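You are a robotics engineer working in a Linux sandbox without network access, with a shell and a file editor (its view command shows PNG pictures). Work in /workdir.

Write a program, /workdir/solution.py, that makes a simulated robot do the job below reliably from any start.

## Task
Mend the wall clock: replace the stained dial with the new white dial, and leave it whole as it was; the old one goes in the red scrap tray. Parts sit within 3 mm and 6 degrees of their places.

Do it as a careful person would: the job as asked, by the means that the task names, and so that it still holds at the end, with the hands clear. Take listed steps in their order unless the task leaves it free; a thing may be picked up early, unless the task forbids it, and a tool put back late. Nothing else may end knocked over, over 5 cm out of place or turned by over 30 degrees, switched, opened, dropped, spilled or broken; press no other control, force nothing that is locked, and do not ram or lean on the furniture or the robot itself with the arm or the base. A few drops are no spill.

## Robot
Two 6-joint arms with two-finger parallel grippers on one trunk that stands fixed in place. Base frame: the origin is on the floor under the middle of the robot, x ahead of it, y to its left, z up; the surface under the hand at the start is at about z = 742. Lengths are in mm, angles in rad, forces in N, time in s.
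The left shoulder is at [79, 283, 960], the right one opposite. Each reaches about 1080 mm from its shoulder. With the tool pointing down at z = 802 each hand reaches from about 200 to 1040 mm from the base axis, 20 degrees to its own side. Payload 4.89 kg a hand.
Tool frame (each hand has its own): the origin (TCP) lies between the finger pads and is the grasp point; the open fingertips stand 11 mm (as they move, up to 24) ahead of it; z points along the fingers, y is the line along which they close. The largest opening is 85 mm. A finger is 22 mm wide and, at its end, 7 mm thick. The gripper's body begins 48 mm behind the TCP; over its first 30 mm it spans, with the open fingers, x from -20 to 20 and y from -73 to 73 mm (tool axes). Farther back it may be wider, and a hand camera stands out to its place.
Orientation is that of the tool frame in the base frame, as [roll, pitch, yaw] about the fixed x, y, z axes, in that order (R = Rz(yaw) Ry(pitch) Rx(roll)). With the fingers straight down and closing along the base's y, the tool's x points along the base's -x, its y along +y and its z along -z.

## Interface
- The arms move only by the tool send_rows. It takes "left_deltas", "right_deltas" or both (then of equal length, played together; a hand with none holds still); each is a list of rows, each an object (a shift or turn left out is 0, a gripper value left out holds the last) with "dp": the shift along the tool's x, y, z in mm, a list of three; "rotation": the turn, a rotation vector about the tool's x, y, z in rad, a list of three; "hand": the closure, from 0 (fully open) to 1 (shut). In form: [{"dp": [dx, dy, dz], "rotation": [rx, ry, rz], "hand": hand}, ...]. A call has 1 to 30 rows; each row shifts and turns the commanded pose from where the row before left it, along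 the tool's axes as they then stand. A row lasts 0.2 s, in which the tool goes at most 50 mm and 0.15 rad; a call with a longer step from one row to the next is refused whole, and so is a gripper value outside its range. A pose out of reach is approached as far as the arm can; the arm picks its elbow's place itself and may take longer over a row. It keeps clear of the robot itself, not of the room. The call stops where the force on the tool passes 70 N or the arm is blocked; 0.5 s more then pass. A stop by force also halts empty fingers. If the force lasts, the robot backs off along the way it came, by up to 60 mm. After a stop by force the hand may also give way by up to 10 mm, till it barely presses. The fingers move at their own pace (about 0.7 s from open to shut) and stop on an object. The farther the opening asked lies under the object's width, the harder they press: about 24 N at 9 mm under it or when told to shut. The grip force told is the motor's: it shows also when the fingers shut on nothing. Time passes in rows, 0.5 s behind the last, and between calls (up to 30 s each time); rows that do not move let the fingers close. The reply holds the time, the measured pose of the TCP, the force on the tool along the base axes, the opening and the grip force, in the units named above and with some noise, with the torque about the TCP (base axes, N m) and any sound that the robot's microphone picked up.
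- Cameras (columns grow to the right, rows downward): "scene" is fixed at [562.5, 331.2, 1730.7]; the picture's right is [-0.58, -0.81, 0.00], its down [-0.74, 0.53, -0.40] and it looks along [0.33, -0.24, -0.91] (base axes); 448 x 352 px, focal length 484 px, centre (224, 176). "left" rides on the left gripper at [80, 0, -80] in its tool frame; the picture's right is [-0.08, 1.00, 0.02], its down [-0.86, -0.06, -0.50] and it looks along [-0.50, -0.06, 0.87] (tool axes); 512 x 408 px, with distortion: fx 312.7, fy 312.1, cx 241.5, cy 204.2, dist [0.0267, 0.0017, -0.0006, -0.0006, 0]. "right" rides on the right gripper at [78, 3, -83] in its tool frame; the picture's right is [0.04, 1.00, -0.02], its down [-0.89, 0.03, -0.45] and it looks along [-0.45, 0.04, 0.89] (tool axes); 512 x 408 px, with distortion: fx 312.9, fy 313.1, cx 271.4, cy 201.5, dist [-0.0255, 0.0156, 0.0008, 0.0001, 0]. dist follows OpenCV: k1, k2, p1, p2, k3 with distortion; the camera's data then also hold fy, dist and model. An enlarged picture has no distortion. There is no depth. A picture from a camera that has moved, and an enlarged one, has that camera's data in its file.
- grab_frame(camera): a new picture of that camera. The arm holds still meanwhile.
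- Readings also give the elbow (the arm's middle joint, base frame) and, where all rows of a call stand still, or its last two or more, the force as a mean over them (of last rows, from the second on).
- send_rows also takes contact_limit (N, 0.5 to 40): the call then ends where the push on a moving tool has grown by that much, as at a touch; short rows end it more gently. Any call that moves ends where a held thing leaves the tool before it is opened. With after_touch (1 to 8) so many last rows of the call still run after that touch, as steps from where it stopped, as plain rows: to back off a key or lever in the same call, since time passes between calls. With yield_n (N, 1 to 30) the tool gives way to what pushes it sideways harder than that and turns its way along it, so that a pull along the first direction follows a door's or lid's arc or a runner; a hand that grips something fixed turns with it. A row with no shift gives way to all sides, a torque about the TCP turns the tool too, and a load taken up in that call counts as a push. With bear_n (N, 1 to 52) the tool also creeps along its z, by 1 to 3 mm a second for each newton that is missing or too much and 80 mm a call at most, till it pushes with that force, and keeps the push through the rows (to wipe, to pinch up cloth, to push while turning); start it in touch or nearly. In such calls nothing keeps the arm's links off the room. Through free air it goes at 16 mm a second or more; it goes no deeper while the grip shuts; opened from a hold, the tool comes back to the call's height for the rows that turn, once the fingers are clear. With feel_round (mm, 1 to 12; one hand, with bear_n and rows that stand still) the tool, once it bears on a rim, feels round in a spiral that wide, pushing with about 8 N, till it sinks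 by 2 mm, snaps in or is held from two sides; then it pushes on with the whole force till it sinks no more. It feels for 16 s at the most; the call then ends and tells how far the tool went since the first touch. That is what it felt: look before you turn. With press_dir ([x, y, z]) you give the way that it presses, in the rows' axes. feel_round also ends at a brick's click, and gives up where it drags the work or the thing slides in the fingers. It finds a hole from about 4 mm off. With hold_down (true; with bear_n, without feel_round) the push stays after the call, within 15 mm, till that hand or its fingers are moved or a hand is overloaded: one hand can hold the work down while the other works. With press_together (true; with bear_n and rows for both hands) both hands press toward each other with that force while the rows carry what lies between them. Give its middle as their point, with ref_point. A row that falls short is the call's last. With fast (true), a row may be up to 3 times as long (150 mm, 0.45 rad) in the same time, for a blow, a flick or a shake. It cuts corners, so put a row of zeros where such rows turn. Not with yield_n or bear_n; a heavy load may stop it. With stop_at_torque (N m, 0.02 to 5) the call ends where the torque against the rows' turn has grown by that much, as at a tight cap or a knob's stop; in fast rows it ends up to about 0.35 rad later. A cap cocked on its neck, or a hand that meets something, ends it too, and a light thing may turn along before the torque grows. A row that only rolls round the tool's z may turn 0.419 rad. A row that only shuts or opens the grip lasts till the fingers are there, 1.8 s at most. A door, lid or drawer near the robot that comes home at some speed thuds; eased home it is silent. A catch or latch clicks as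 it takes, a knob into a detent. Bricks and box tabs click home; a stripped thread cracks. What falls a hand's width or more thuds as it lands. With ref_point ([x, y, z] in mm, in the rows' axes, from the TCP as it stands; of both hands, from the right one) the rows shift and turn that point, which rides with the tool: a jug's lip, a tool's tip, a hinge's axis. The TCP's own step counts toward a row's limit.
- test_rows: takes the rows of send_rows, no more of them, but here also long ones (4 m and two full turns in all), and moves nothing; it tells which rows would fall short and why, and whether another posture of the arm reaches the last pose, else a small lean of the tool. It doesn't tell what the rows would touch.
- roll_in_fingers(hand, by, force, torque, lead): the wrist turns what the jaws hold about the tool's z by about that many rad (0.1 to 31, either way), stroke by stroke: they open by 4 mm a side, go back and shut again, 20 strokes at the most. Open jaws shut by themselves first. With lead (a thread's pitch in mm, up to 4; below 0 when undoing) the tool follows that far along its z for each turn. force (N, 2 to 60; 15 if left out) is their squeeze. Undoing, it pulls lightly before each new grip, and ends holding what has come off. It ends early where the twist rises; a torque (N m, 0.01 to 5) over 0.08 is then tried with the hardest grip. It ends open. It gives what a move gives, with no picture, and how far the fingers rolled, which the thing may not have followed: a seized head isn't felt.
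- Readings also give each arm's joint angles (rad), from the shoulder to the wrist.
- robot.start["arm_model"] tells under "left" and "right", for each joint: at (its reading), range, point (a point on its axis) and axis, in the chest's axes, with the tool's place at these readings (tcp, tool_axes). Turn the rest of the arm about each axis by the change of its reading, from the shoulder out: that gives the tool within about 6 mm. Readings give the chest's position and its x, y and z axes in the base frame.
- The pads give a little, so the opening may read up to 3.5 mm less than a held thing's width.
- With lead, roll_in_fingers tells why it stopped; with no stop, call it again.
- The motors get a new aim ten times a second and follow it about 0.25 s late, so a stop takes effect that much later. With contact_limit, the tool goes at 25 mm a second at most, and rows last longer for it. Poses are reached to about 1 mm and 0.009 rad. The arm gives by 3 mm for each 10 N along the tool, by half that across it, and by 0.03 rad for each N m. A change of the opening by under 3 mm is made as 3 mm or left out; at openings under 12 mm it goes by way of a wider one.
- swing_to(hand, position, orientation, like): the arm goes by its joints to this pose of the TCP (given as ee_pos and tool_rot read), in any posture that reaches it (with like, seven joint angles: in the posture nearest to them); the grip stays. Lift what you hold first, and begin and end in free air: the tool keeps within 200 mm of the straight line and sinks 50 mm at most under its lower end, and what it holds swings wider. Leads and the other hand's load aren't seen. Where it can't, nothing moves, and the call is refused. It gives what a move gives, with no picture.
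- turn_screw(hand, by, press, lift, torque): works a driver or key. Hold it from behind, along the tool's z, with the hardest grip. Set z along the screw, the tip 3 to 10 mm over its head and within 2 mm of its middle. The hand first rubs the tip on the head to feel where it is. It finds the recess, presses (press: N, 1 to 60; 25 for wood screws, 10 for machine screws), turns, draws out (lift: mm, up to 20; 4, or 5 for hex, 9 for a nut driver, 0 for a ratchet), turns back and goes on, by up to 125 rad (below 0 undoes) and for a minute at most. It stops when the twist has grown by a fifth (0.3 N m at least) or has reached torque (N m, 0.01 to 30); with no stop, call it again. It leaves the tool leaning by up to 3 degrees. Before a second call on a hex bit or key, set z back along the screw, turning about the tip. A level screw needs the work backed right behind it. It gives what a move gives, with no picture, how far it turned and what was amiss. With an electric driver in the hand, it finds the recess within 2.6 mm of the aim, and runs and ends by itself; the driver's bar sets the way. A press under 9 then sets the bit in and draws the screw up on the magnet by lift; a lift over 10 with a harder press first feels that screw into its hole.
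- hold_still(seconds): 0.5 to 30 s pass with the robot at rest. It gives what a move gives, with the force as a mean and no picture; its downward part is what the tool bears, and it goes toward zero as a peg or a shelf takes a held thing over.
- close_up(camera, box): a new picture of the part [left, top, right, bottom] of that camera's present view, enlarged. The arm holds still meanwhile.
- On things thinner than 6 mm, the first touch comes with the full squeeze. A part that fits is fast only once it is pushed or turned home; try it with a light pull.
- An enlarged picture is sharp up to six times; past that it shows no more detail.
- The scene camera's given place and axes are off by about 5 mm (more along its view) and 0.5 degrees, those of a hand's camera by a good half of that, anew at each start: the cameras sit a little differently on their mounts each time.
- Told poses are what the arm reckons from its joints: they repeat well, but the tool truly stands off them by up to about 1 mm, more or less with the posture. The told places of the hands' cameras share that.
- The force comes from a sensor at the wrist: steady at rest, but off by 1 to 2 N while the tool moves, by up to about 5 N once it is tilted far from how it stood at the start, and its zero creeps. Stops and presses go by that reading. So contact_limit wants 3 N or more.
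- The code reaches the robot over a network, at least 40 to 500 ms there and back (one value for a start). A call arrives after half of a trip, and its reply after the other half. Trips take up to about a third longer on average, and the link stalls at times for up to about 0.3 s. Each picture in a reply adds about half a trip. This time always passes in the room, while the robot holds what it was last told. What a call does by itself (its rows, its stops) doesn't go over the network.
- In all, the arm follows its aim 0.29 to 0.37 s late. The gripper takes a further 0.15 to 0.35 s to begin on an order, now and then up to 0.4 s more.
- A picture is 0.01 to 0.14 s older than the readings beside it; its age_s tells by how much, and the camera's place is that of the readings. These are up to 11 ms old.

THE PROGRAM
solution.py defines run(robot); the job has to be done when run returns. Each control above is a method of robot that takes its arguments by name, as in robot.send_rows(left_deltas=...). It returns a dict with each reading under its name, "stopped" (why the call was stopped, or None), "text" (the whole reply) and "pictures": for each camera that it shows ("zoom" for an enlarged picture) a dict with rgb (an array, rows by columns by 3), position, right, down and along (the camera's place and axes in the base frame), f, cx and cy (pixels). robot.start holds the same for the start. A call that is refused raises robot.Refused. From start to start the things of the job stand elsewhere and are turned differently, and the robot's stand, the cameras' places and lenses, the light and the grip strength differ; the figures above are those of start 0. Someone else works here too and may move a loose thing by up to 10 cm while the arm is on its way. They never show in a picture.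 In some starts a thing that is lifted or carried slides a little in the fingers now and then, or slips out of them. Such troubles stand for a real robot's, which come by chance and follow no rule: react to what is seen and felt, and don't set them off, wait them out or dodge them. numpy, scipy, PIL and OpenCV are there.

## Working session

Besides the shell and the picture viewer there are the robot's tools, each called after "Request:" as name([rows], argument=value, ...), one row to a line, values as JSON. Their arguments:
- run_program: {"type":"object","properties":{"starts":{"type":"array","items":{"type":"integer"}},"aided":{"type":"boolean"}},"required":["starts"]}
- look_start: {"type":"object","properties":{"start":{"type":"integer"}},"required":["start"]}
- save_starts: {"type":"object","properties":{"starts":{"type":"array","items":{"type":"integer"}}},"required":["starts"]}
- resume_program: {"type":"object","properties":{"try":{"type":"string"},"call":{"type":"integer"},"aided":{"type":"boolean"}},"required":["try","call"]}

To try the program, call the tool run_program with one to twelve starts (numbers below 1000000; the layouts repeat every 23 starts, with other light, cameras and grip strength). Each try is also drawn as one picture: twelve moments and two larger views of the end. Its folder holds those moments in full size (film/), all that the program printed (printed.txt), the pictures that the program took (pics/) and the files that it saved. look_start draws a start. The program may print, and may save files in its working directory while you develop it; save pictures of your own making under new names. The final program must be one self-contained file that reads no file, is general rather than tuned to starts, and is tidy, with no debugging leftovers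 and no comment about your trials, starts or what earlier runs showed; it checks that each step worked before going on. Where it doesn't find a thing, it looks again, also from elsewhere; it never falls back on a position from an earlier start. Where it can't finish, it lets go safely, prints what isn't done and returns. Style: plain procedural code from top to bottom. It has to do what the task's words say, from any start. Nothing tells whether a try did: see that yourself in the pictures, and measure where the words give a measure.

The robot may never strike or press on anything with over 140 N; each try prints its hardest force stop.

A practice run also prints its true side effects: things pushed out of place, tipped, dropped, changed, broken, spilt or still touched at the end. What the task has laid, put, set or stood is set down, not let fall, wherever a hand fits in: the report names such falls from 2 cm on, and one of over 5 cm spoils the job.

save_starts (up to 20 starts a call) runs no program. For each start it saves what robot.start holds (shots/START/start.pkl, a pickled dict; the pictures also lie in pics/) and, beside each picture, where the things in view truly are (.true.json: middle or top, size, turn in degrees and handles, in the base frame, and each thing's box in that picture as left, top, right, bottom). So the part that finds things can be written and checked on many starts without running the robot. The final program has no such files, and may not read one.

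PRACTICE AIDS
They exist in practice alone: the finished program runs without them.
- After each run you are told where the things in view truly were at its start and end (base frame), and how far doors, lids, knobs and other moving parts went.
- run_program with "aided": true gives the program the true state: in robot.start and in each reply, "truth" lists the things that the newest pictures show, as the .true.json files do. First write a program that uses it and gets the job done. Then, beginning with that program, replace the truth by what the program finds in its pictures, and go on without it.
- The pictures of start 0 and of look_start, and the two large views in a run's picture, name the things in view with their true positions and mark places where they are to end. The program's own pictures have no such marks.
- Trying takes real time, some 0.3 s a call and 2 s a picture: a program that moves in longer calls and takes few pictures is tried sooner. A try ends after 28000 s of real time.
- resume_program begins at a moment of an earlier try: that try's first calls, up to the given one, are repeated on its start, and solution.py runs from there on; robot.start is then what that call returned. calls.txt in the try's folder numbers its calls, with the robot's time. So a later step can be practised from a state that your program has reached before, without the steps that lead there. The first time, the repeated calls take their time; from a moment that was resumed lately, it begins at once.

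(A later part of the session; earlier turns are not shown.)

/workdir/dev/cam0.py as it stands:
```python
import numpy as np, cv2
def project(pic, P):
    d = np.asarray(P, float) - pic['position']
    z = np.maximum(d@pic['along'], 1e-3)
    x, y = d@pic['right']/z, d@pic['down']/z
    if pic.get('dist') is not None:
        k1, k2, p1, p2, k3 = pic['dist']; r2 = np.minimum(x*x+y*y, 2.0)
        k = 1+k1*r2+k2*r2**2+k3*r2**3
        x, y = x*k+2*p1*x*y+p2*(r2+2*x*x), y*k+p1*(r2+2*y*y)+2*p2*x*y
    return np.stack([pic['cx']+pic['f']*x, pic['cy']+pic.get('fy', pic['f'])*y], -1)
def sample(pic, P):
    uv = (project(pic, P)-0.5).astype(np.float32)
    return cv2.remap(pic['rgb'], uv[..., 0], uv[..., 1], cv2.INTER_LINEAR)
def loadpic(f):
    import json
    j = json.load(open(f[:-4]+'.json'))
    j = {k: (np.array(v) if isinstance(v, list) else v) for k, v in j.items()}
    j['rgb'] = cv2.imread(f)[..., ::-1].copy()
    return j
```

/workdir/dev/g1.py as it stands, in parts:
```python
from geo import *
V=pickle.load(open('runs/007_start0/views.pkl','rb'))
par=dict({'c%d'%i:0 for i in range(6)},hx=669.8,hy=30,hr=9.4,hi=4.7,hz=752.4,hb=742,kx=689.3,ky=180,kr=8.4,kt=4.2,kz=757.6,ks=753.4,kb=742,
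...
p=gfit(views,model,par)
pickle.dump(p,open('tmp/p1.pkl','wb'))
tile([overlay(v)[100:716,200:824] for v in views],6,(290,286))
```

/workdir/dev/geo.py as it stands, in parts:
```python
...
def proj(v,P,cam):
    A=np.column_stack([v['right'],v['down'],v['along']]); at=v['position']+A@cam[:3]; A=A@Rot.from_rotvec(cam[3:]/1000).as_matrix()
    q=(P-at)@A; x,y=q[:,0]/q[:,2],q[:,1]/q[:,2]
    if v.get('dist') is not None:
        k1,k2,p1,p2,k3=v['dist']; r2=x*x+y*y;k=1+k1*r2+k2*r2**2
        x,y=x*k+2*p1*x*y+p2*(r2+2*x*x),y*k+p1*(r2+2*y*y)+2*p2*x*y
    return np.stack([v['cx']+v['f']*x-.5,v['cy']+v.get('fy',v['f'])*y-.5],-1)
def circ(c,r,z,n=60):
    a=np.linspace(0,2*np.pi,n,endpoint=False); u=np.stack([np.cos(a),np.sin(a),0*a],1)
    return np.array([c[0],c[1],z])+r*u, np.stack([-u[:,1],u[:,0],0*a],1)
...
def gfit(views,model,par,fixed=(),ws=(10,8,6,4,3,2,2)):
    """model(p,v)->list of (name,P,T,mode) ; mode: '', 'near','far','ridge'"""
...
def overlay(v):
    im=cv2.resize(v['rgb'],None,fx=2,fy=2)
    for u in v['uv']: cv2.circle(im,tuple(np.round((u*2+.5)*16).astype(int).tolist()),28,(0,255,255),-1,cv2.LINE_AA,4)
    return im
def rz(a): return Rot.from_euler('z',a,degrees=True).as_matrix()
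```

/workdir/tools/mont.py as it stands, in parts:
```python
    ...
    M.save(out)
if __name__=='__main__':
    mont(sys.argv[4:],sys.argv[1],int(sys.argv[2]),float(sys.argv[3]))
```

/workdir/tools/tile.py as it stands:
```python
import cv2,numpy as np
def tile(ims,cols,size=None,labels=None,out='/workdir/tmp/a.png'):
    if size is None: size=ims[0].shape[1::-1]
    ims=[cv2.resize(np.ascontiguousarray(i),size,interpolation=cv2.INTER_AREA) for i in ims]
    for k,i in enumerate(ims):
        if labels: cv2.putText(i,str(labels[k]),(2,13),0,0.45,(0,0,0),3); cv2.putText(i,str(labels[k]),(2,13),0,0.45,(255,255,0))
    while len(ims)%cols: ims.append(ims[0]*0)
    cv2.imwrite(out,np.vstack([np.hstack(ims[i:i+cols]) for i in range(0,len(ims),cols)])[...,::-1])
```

View /workdir/tmp/a.png

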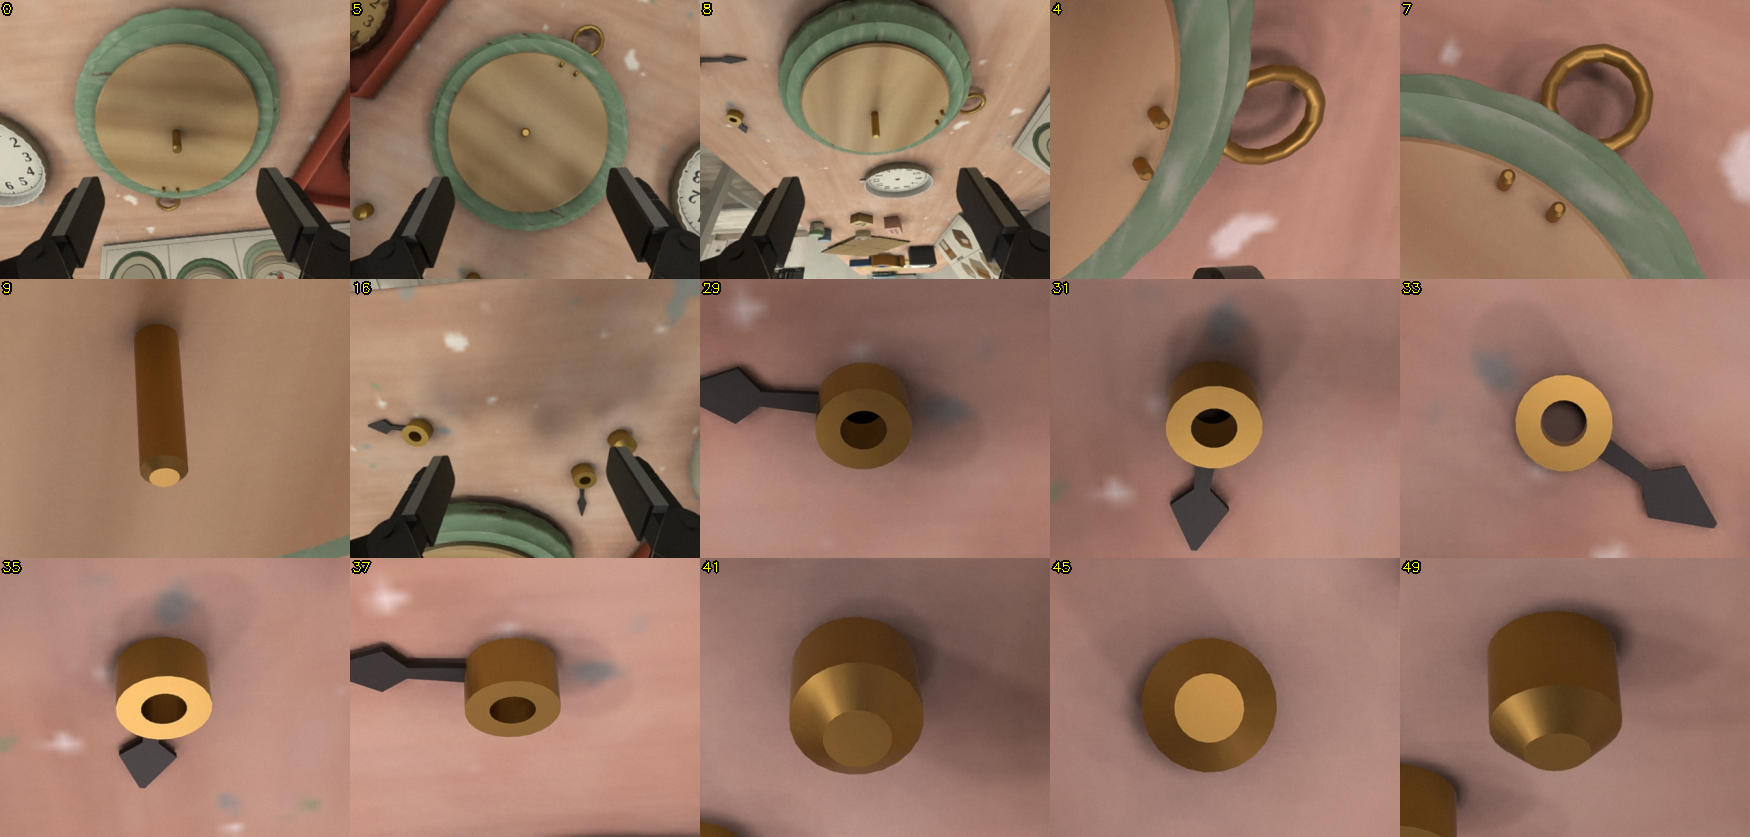

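```bash
cd /workdir; rm -f tmp/a.png; python3 dev/g1.py
```

```text
[  2.35  -0.77   3.22  -2.16   0.7    2.26 670.12  29.86 752.52 688.99 179.73 758.01] [ 0.08 -1.24  0.27  1.62  0.29 -1.01 -0.01  0.19  1.19 -0.36 -0.62  0.45 -0.4   0.01  0.28 -0.31 -0.52  0.48 -0.72  0.23  0.75]
c0=0.85 c1=-1.04 c2=2.28(0.1) c3=-2.44(0.4) c4=10.31(0.2) c5=-2.64(0.3) hx=670.22 hy=29.94 hr=9.42 hi=4.51 hz=752.51 hb=742.00 kx=689.13 ky=179.79 kr=8.35 kt=4.18 kz=757.81 ks=753.60 kb=742.10 px=852.61 py=48.36 pr=2.60 pz=808.16 qr=4.19 qz=806.59 dz=775.76 ox=898.00(1.8) oy=305.00(1.8) orr=56.00(1.8) oz=749.00(1.8) oh=5.20(1.8)
  med|r| ptop:0.26 psh:0.26 pb:0.19 hub:0.29 hole:0.26 hb:0.27 ksh:0.40 ktop:0.29 kb:0.34
```

```bash
cd /workdir; cat > dev/g2.py <<'E'
from geo import *
V=pickle.load(open('runs/007_start0/views.pkl','rb')); p1=pickle.load(open('tmp/p1.pkl','rb'))
C={k:p1[k] for k in p1 if k[0]=='c'}; cam=np.array(list(C.values())); s=1.046
def rect(v,c,z,half,n=600,yaw=0):
    g=(np.arange(n)+.5-n/2)*2*half/n*s; X,Y=np.meshgrid(g,-g); P=np.stack([X,Y,0*X],-1).reshape(-1,3)@rz(yaw).T+[c[0],c[1],z]
    uv=proj(v,P,cam).reshape(n,n,2).astype(np.float32); im=cv2.remap(v['rgb'],uv[...,0],uv[...,1],cv2.INTER_CUBIC)
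    st=10 if half<80 else 20
    for a in np.arange(-(half//st)*st,half,st):
        k=int(n/2+a*n/2/half); cv2.putText(im,str(int(a)),(k,n-4),0,.35,(255,255,0))
        for b in np.arange(-(half//st)*st,half,st): cv2.circle(im,(k,int(n/2+b*n/2/half)),1,(0,255,255),-1)
    return im
if __name__=='__main__':
  c=p1['px'],p1['py']; z0=742.25
  def model(p,v):
    o=np.array([*c,z0]); R=rz(p['yaw']); L=[]
    if v['tag']=='case':
        L+=[('deck',*circ(c,p['r1']*s,z0+p['z1']*s),'far'),('deckb',*circ(c,p['r2']*s,z0+p['z2']*s),'near'),('green',*circ(c,p['r3']*s,z0+p['z3']*s),'near'),('foot',*circ(c,p['r4']*s,z0+p['z4']*s),'near')]
    else:
        for sg in(1,-1):
            q=o+R@[p['pinx']*s,sg*p['piny']*s,0]
            L+=[('pin',*circ(q,p['pinr']*s,z0+p['pinz']*s,16),''),('pinb',*circ(q,p['pinR']*s,z0+32*s,16),'near')]
        q=o+R@[p['ringx']*s,0,0]
        L+=[('ring',*circ(q,p['ro']*s,z0+p['ringz']*s),''),('ringi',*circ(q,p['ri']*s,z0+p['ringz']*s),'')]
        L+=[('decktop',*circ(c,p['r0']*s,z0+32*s,400),'')]
    return L
  views=[v for v in V if v['tag'] in('case','pins')]
  p=gfit(views,model,dict(C,yaw=-8,r0=79.5,r1=81,z1=31,r2=81,z2=26,r3=92,z3=25,r4=99,z4=2,pinx=72,piny=8.5,pinr=1.2,pinR=2,pinz=39,ringx=113,ro=16,ri=12,ringz=12),fixed=C,ws=(12,10,8,6,4,3,3))
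  def model(p,v):
    c=p['x'],p['y']
    return [('ring',*circ(c,p['r']*s,p['z'],120),'ridge'),('hole',*circ(c,p['h']*s,p['z'],20),''),('rim',*circ(c,p['R']*s,p['z']+p['Z']*s,120),'far')]
  p=gfit([v for v in V if v['tag']=='old'],model,dict(C,x=898.5,y=305,z=749.3,r=54,h=5,R=64.5,Z=13),fixed=C)
  B=[loadpic(f'runs/003_start0/pics/{k}_left.png') for k in('002','007','010','013')]
  def model(p,v):
    c=p['x'],p['y']
    return [('out',*circ(c,p['R']*s,p['z'],120),''),('in',*circ(c,p['r']*s,p['z'],120),''),('inlow',*circ(c,p['r']*s,p['z']-p['t']*s,120),'far'),('low',*circ(c,p['R']*s,p['z']-p['H']*s,120),'near'),('ring',*circ(c,p['rr']*s,p['rz'],120),'ridge')]
  p=gfit(B,model,dict(C,x=854,y=44,z=802.8,R=87,r=61,t=7,H=32,rr=54,rz=778.8),fixed=C)
  m=loadpic('runs/004_start0/pics/081_left.png')
  tile([rect(V[33],(p1['hx'],p1['hy']),746,40,yaw=-100),rect(m,(670.5,109.7),746,60,yaw=-3),rect(V[5],c,742+32*s,135,yaw=-8),overlay(V[0]),overlay(V[4]),overlay(B[1])],3,(600,560))
E
python3 dev/g2.py
```

```text
yaw=-8.04 r0=79.12 r1=79.54 z1=33.48(0.1) r2=79.52(0.2) z2=25.60(0.4) r3=90.85(0.1) z3=25.73(0.3) r4=99.48(0.2) z4=2.80(0.8) pinx=71.98 piny=8.11 pinr=0.32 pinR=1.88 pinz=38.99 ringx=112.40 ro=15.77 ri=11.79 ringz=11.57
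  med|r| deck:0.70 pin:0.88 pinb:1.15 ring:1.05 ringi:1.07 decktop:1.47 deckb:0.62 green:0.10 foot:0.48
x=898.41 y=303.92 z=749.04 r=55.18 h=4.77 R=63.40 Z=13.15(0.1)
  med|r| ring:0.25 hole:0.29 rim:0.50
x=854.41 y=43.82 z=802.09 R=86.43 r=60.74 t=8.24 H=31.43(0.3) rr=55.08 rz=779.13
  med|r| out:0.80 in:0.15 inlow:0.10 low:0.12 ring:0.14
```

View /workdir/tmp/a.png

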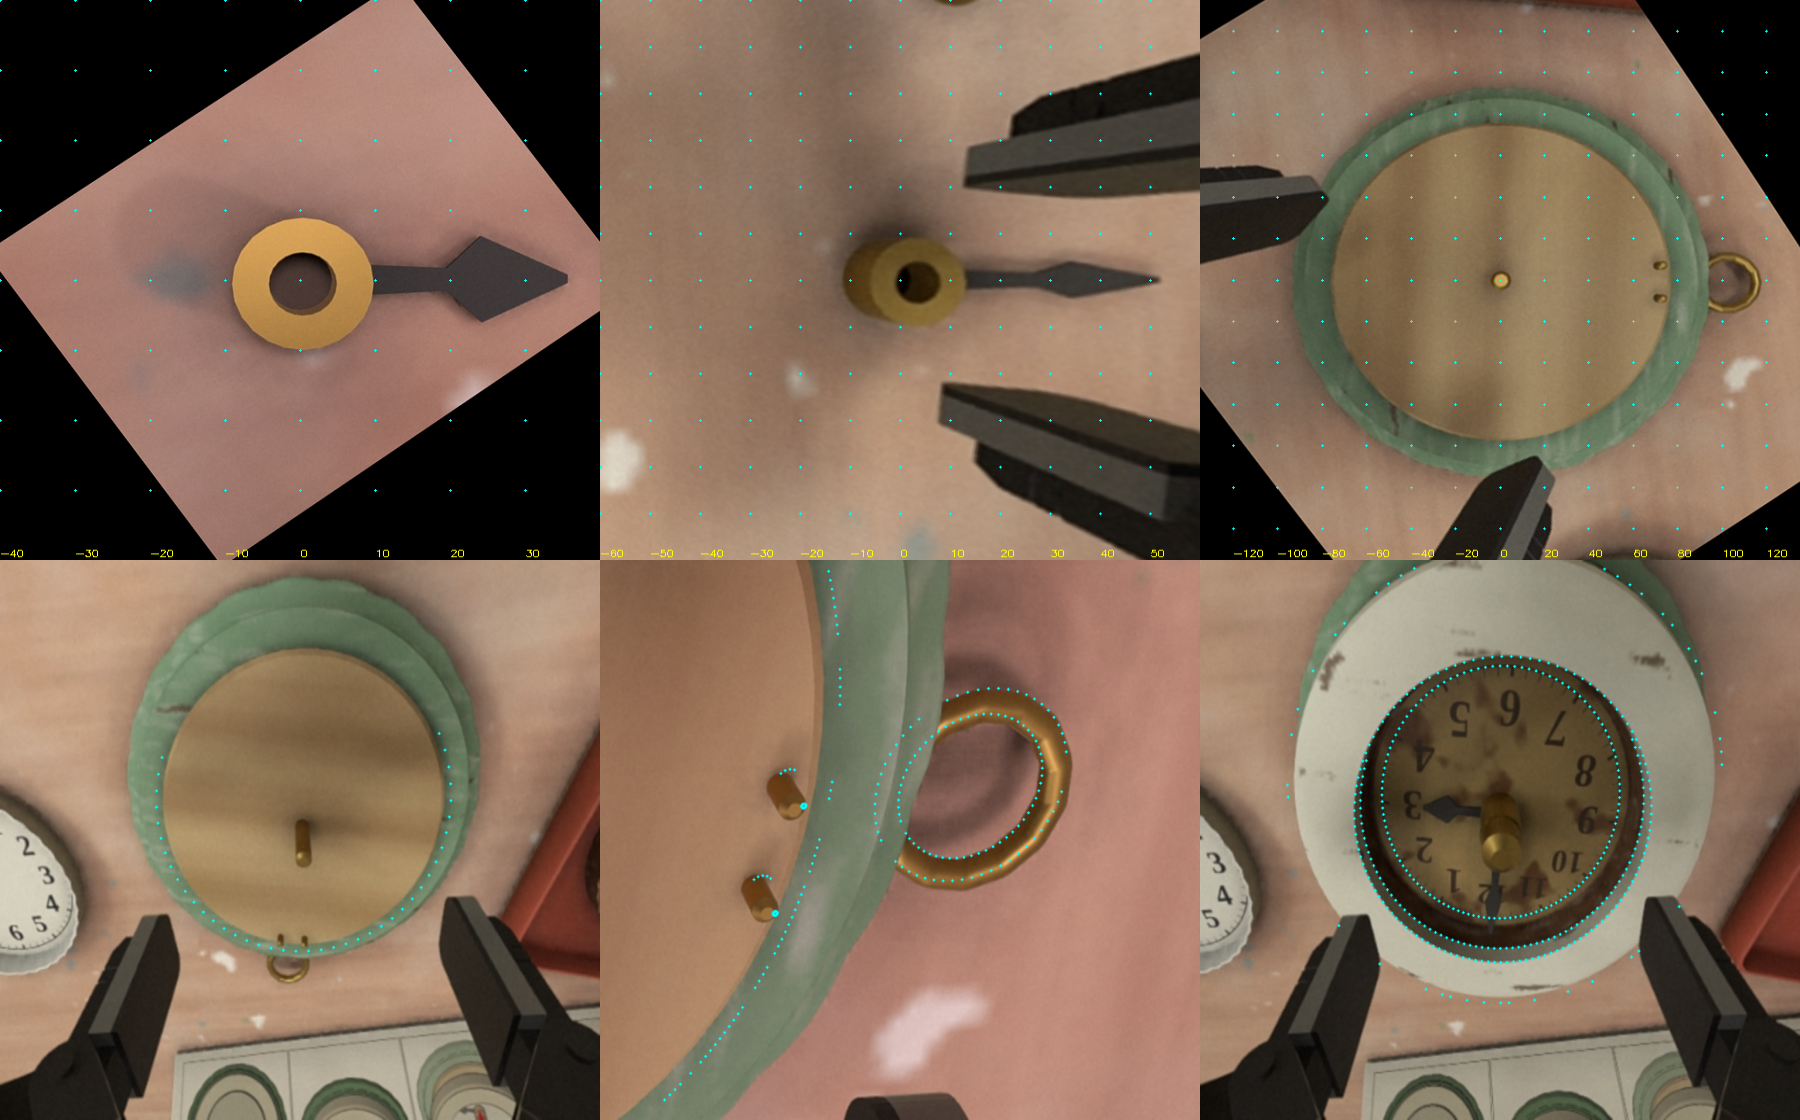

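```bash
cd /workdir; cat > dev/g3.py <<'E'
from g2 import *
c=p1['px'],p1['py']; z0=742.25
def model(p,v):
    o=np.array([*c,z0]); R=rz(p['yaw']); L=[]
    if v['tag']=='case':
        L+=[('deck',*circ(c,p['r1']*s,z0+p['z1']*s),'far'),('deckb',*circ(c,p['r1']*s,z0+p['z2']*s),'near'),('green',*circ(c,p['r3']*s,z0+p['z3']*s),'near')]
    else:
        for sg in(1,-1):
            q=o+R@[p['pinx']*s,sg*p['piny']*s,0]
            L+=[('pin',*circ(q,p['pinr']*s,z0+p['pinz']*s,16),''),('pinb',*circ(q,p['pinR']*s,z0+32*s,16),'near')]
        q=o+R@[p['ringx']*s,0,0]
        L+=[('ring',*circ(q,p['ro']*s,z0+p['ringz']*s),''),('ringi',*circ(q,p['ri']*s,z0+p['ringz']*s),'')]
        L+=[('deckz',*circ(c,p['r1']*s,z0+p['z1']*s,400),'far'),('decktop',*circ(c,p['r0']*s,z0+32*s,400),'')]
    return L
p=gfit([v for v in V if v['tag'] in('case','pins')],model,dict(C,yaw=-8,r0=73.5,r1=75,z1=30.5,z2=26,r3=91,z3=26,pinx=70.5,piny=8,pinr=1.2,pinR=2,pinz=39,ringx=112.4,ro=16,ri=12,ringz=12),fixed=C,ws=(6,5,4,3,3,2))
B=[loadpic(f'runs/003_start0/pics/{k}_left.png') for k in('002','007','010','013')]
def model(p,v):
    c=p['x'],p['y']
    return [('out',*circ(c,p['R']*s,p['z'],120),''),('in',*circ(c,p['r']*s,p['z'],120),''),('inlow',*circ(c,p['r2']*s,p['z']-p['t']*s,120),'far'),('low',*circ(c,87*s,p['z']-p['H']*s,120),'near'),('ring',*circ(c,p['rr']*s,p['rz'],120),'ridge')]
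p=gfit(B,model,dict(C,x=854.4,y=43.8,z=802.8,R=84,r=60.5,r2=60.5,t=8,H=32,rr=55.1,rz=779),fixed=C)
def pointer(p,o,R,pre):
    pts=[(10,p[pre+'w0']),(p[pre+'x1'],p[pre+'w1']),(p[pre+'x2'],p[pre+'w2']),(p[pre+'x3'],.5)]
    return [(pre+str(i),*seg(o+R@np.array([a[0],sg*a[1],p['pz']])*s,o+R@np.array([b[0],sg*b[1],p['pz']])*s),'') for sg in(1,-1) for i,(a,b) in enumerate(zip(pts,pts[1:]))]
p=gfit([v for v in V if v['tag']=='hour' and v['zoom']],lambda p,v:pointer(p,np.array([p1['hx'],p1['hy'],742.05]),rz(p['yaw']),'h'),dict(C,yaw=-99.5,pz=4,hw0=2,hx1=19.3,hw1=1.6,hx2=24,hw2=6,hx3=35.7),fixed=C,ws=(8,6,4,3,2))
M=[loadpic('runs/004_start0/pics/081_left.png'),dict(loadpic('runs/004_start0/pics/082_zoom.png'),zoom=1)]
def model(p,v):
    o=np.array([p['x'],p['y'],742.05])
    return pointer(p,o,rz(p['yaw']),'m')+[('hub',*circ(o,9*s,752.5),''),('hole',*circ(o,4.3*s,752.5),'')]
p=gfit(M,model,dict(C,x=670.3,y=109.5,yaw=-3,pz=p['pz'],mw0=1.9,mx1=27,mw1=1.5,mx2=34,mw2=4,mx3=53),fixed=list(C)+['pz'],ws=(10,8,6,4,3,2))
def model(p,v):
    o,R=v['tool']; L=[]; W=lambda *q:o+R@np.array(q)
    for sg in(1,-1):
        y0=sg*p['yi']+p['dy']; y1=sg*p['yo']+p['dy']
        L+=[('tip',*seg(W(11,y0,p['tz']),W(11,y1,p['tz'])),''),('outer',*seg(W(11,y1,6),W(11,y1,-2)),''),('end',*seg(W(6,y0,p['ez']),W(-6,y0,p['ez'])),''),('back',*seg(W(-11,y0,5),W(-11,y0,-20)),'')]
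    return L
p=gfit([v for v in V if not v['zoom'] and v['gap']>80],model,dict(C,yi=42.6,yo=50,dy=0,tz=8,ez=10.7),fixed=C,ws=(6,4,3,2))
# dial face
wd=[loadpic('runs/006_start0/pics/036_right.png')]
def model(p,v): return [('ring',*circ((p['x'],p['y']),55.1*s,p['z'],120),'ridge'),('hole',*circ((p['x'],p['y']),p['h']*s,p['z'],20),'')]
import g2; g2.cam=cam*0
v=wd[0]; A=np.column_stack([v['right'],v['down'],v['along']]); d=A@[((1077-920)/.9-v['cx'])/v['f'],((591-369)/.9-v['cy'])/v['f'],1]; q=v['position']+d*(745-v['position'][2])/d[2]
p=gfit(wd,model,dict({k:0 for k in C},x=q[0],y=q[1],z=745,h=4.8),fixed=C,ws=(14,12,10,8,6,4,3,2))
a=rect(v,(p['x'],p['y']),p['z'],79,yaw=97+90); g2.cam=cam
tile([overlay(V[2]),overlay(V[4]),overlay(B[1]),overlay(V[29]),a,rect(V[54],(898.41,303.92),749.04,79,yaw=-11)],3,(560,560))
E
python3 dev/g3.py
```

```text
yaw=-8.03 r0=73.61 r1=75.34 z1=32.12 z2=26.54(0.1) r3=90.88(0.1) z3=25.79(0.3) pinx=70.40 piny=7.79 pinr=1.14 pinR=1.62 pinz=39.42 ringx=112.40 ro=15.77 ri=11.78 ringz=11.55
  med|r| deck:0.33 pin:0.78 pinb:0.59 ring:0.90 ringi:0.94 deckz:0.70 decktop:1.09 deckb:0.64 green:0.10
x=854.46 y=43.82 z=802.02 R=84.92 r=60.76 r2=60.80 t=8.28 H=28.12(0.3) rr=55.11 rz=779.05
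  med|r| out:0.76 in:0.15 inlow:0.09 low:0.20 ring:0.15
yaw=-99.46 pz=2.19 hw0=2.14 hx1=19.78 hw1=1.64 hx2=24.50 hw2=6.25 hx3=36.25
  med|r| h0:0.42 h1:0.13 h2:0.27
x=669.94 y=109.63 yaw=-2.93 mw0=2.23 mx1=28.84(0.2) mw1=1.66 mx2=36.09(0.2) mw2=4.11 mx3=54.14(0.7)
  med|r| m0:0.10 m1:0.11 m2:0.14 hub:0.14 hole:0.18
yi=42.68 yo=49.12 dy=-0.03 tz=7.55 ez=11.06
  med|r| tip:0.59 outer:0.48 end:0.46 back:0.46
x=888.48 y=-178.16 z=749.33 h=4.53
  med|r| ring:0.05 hole:0.09
```

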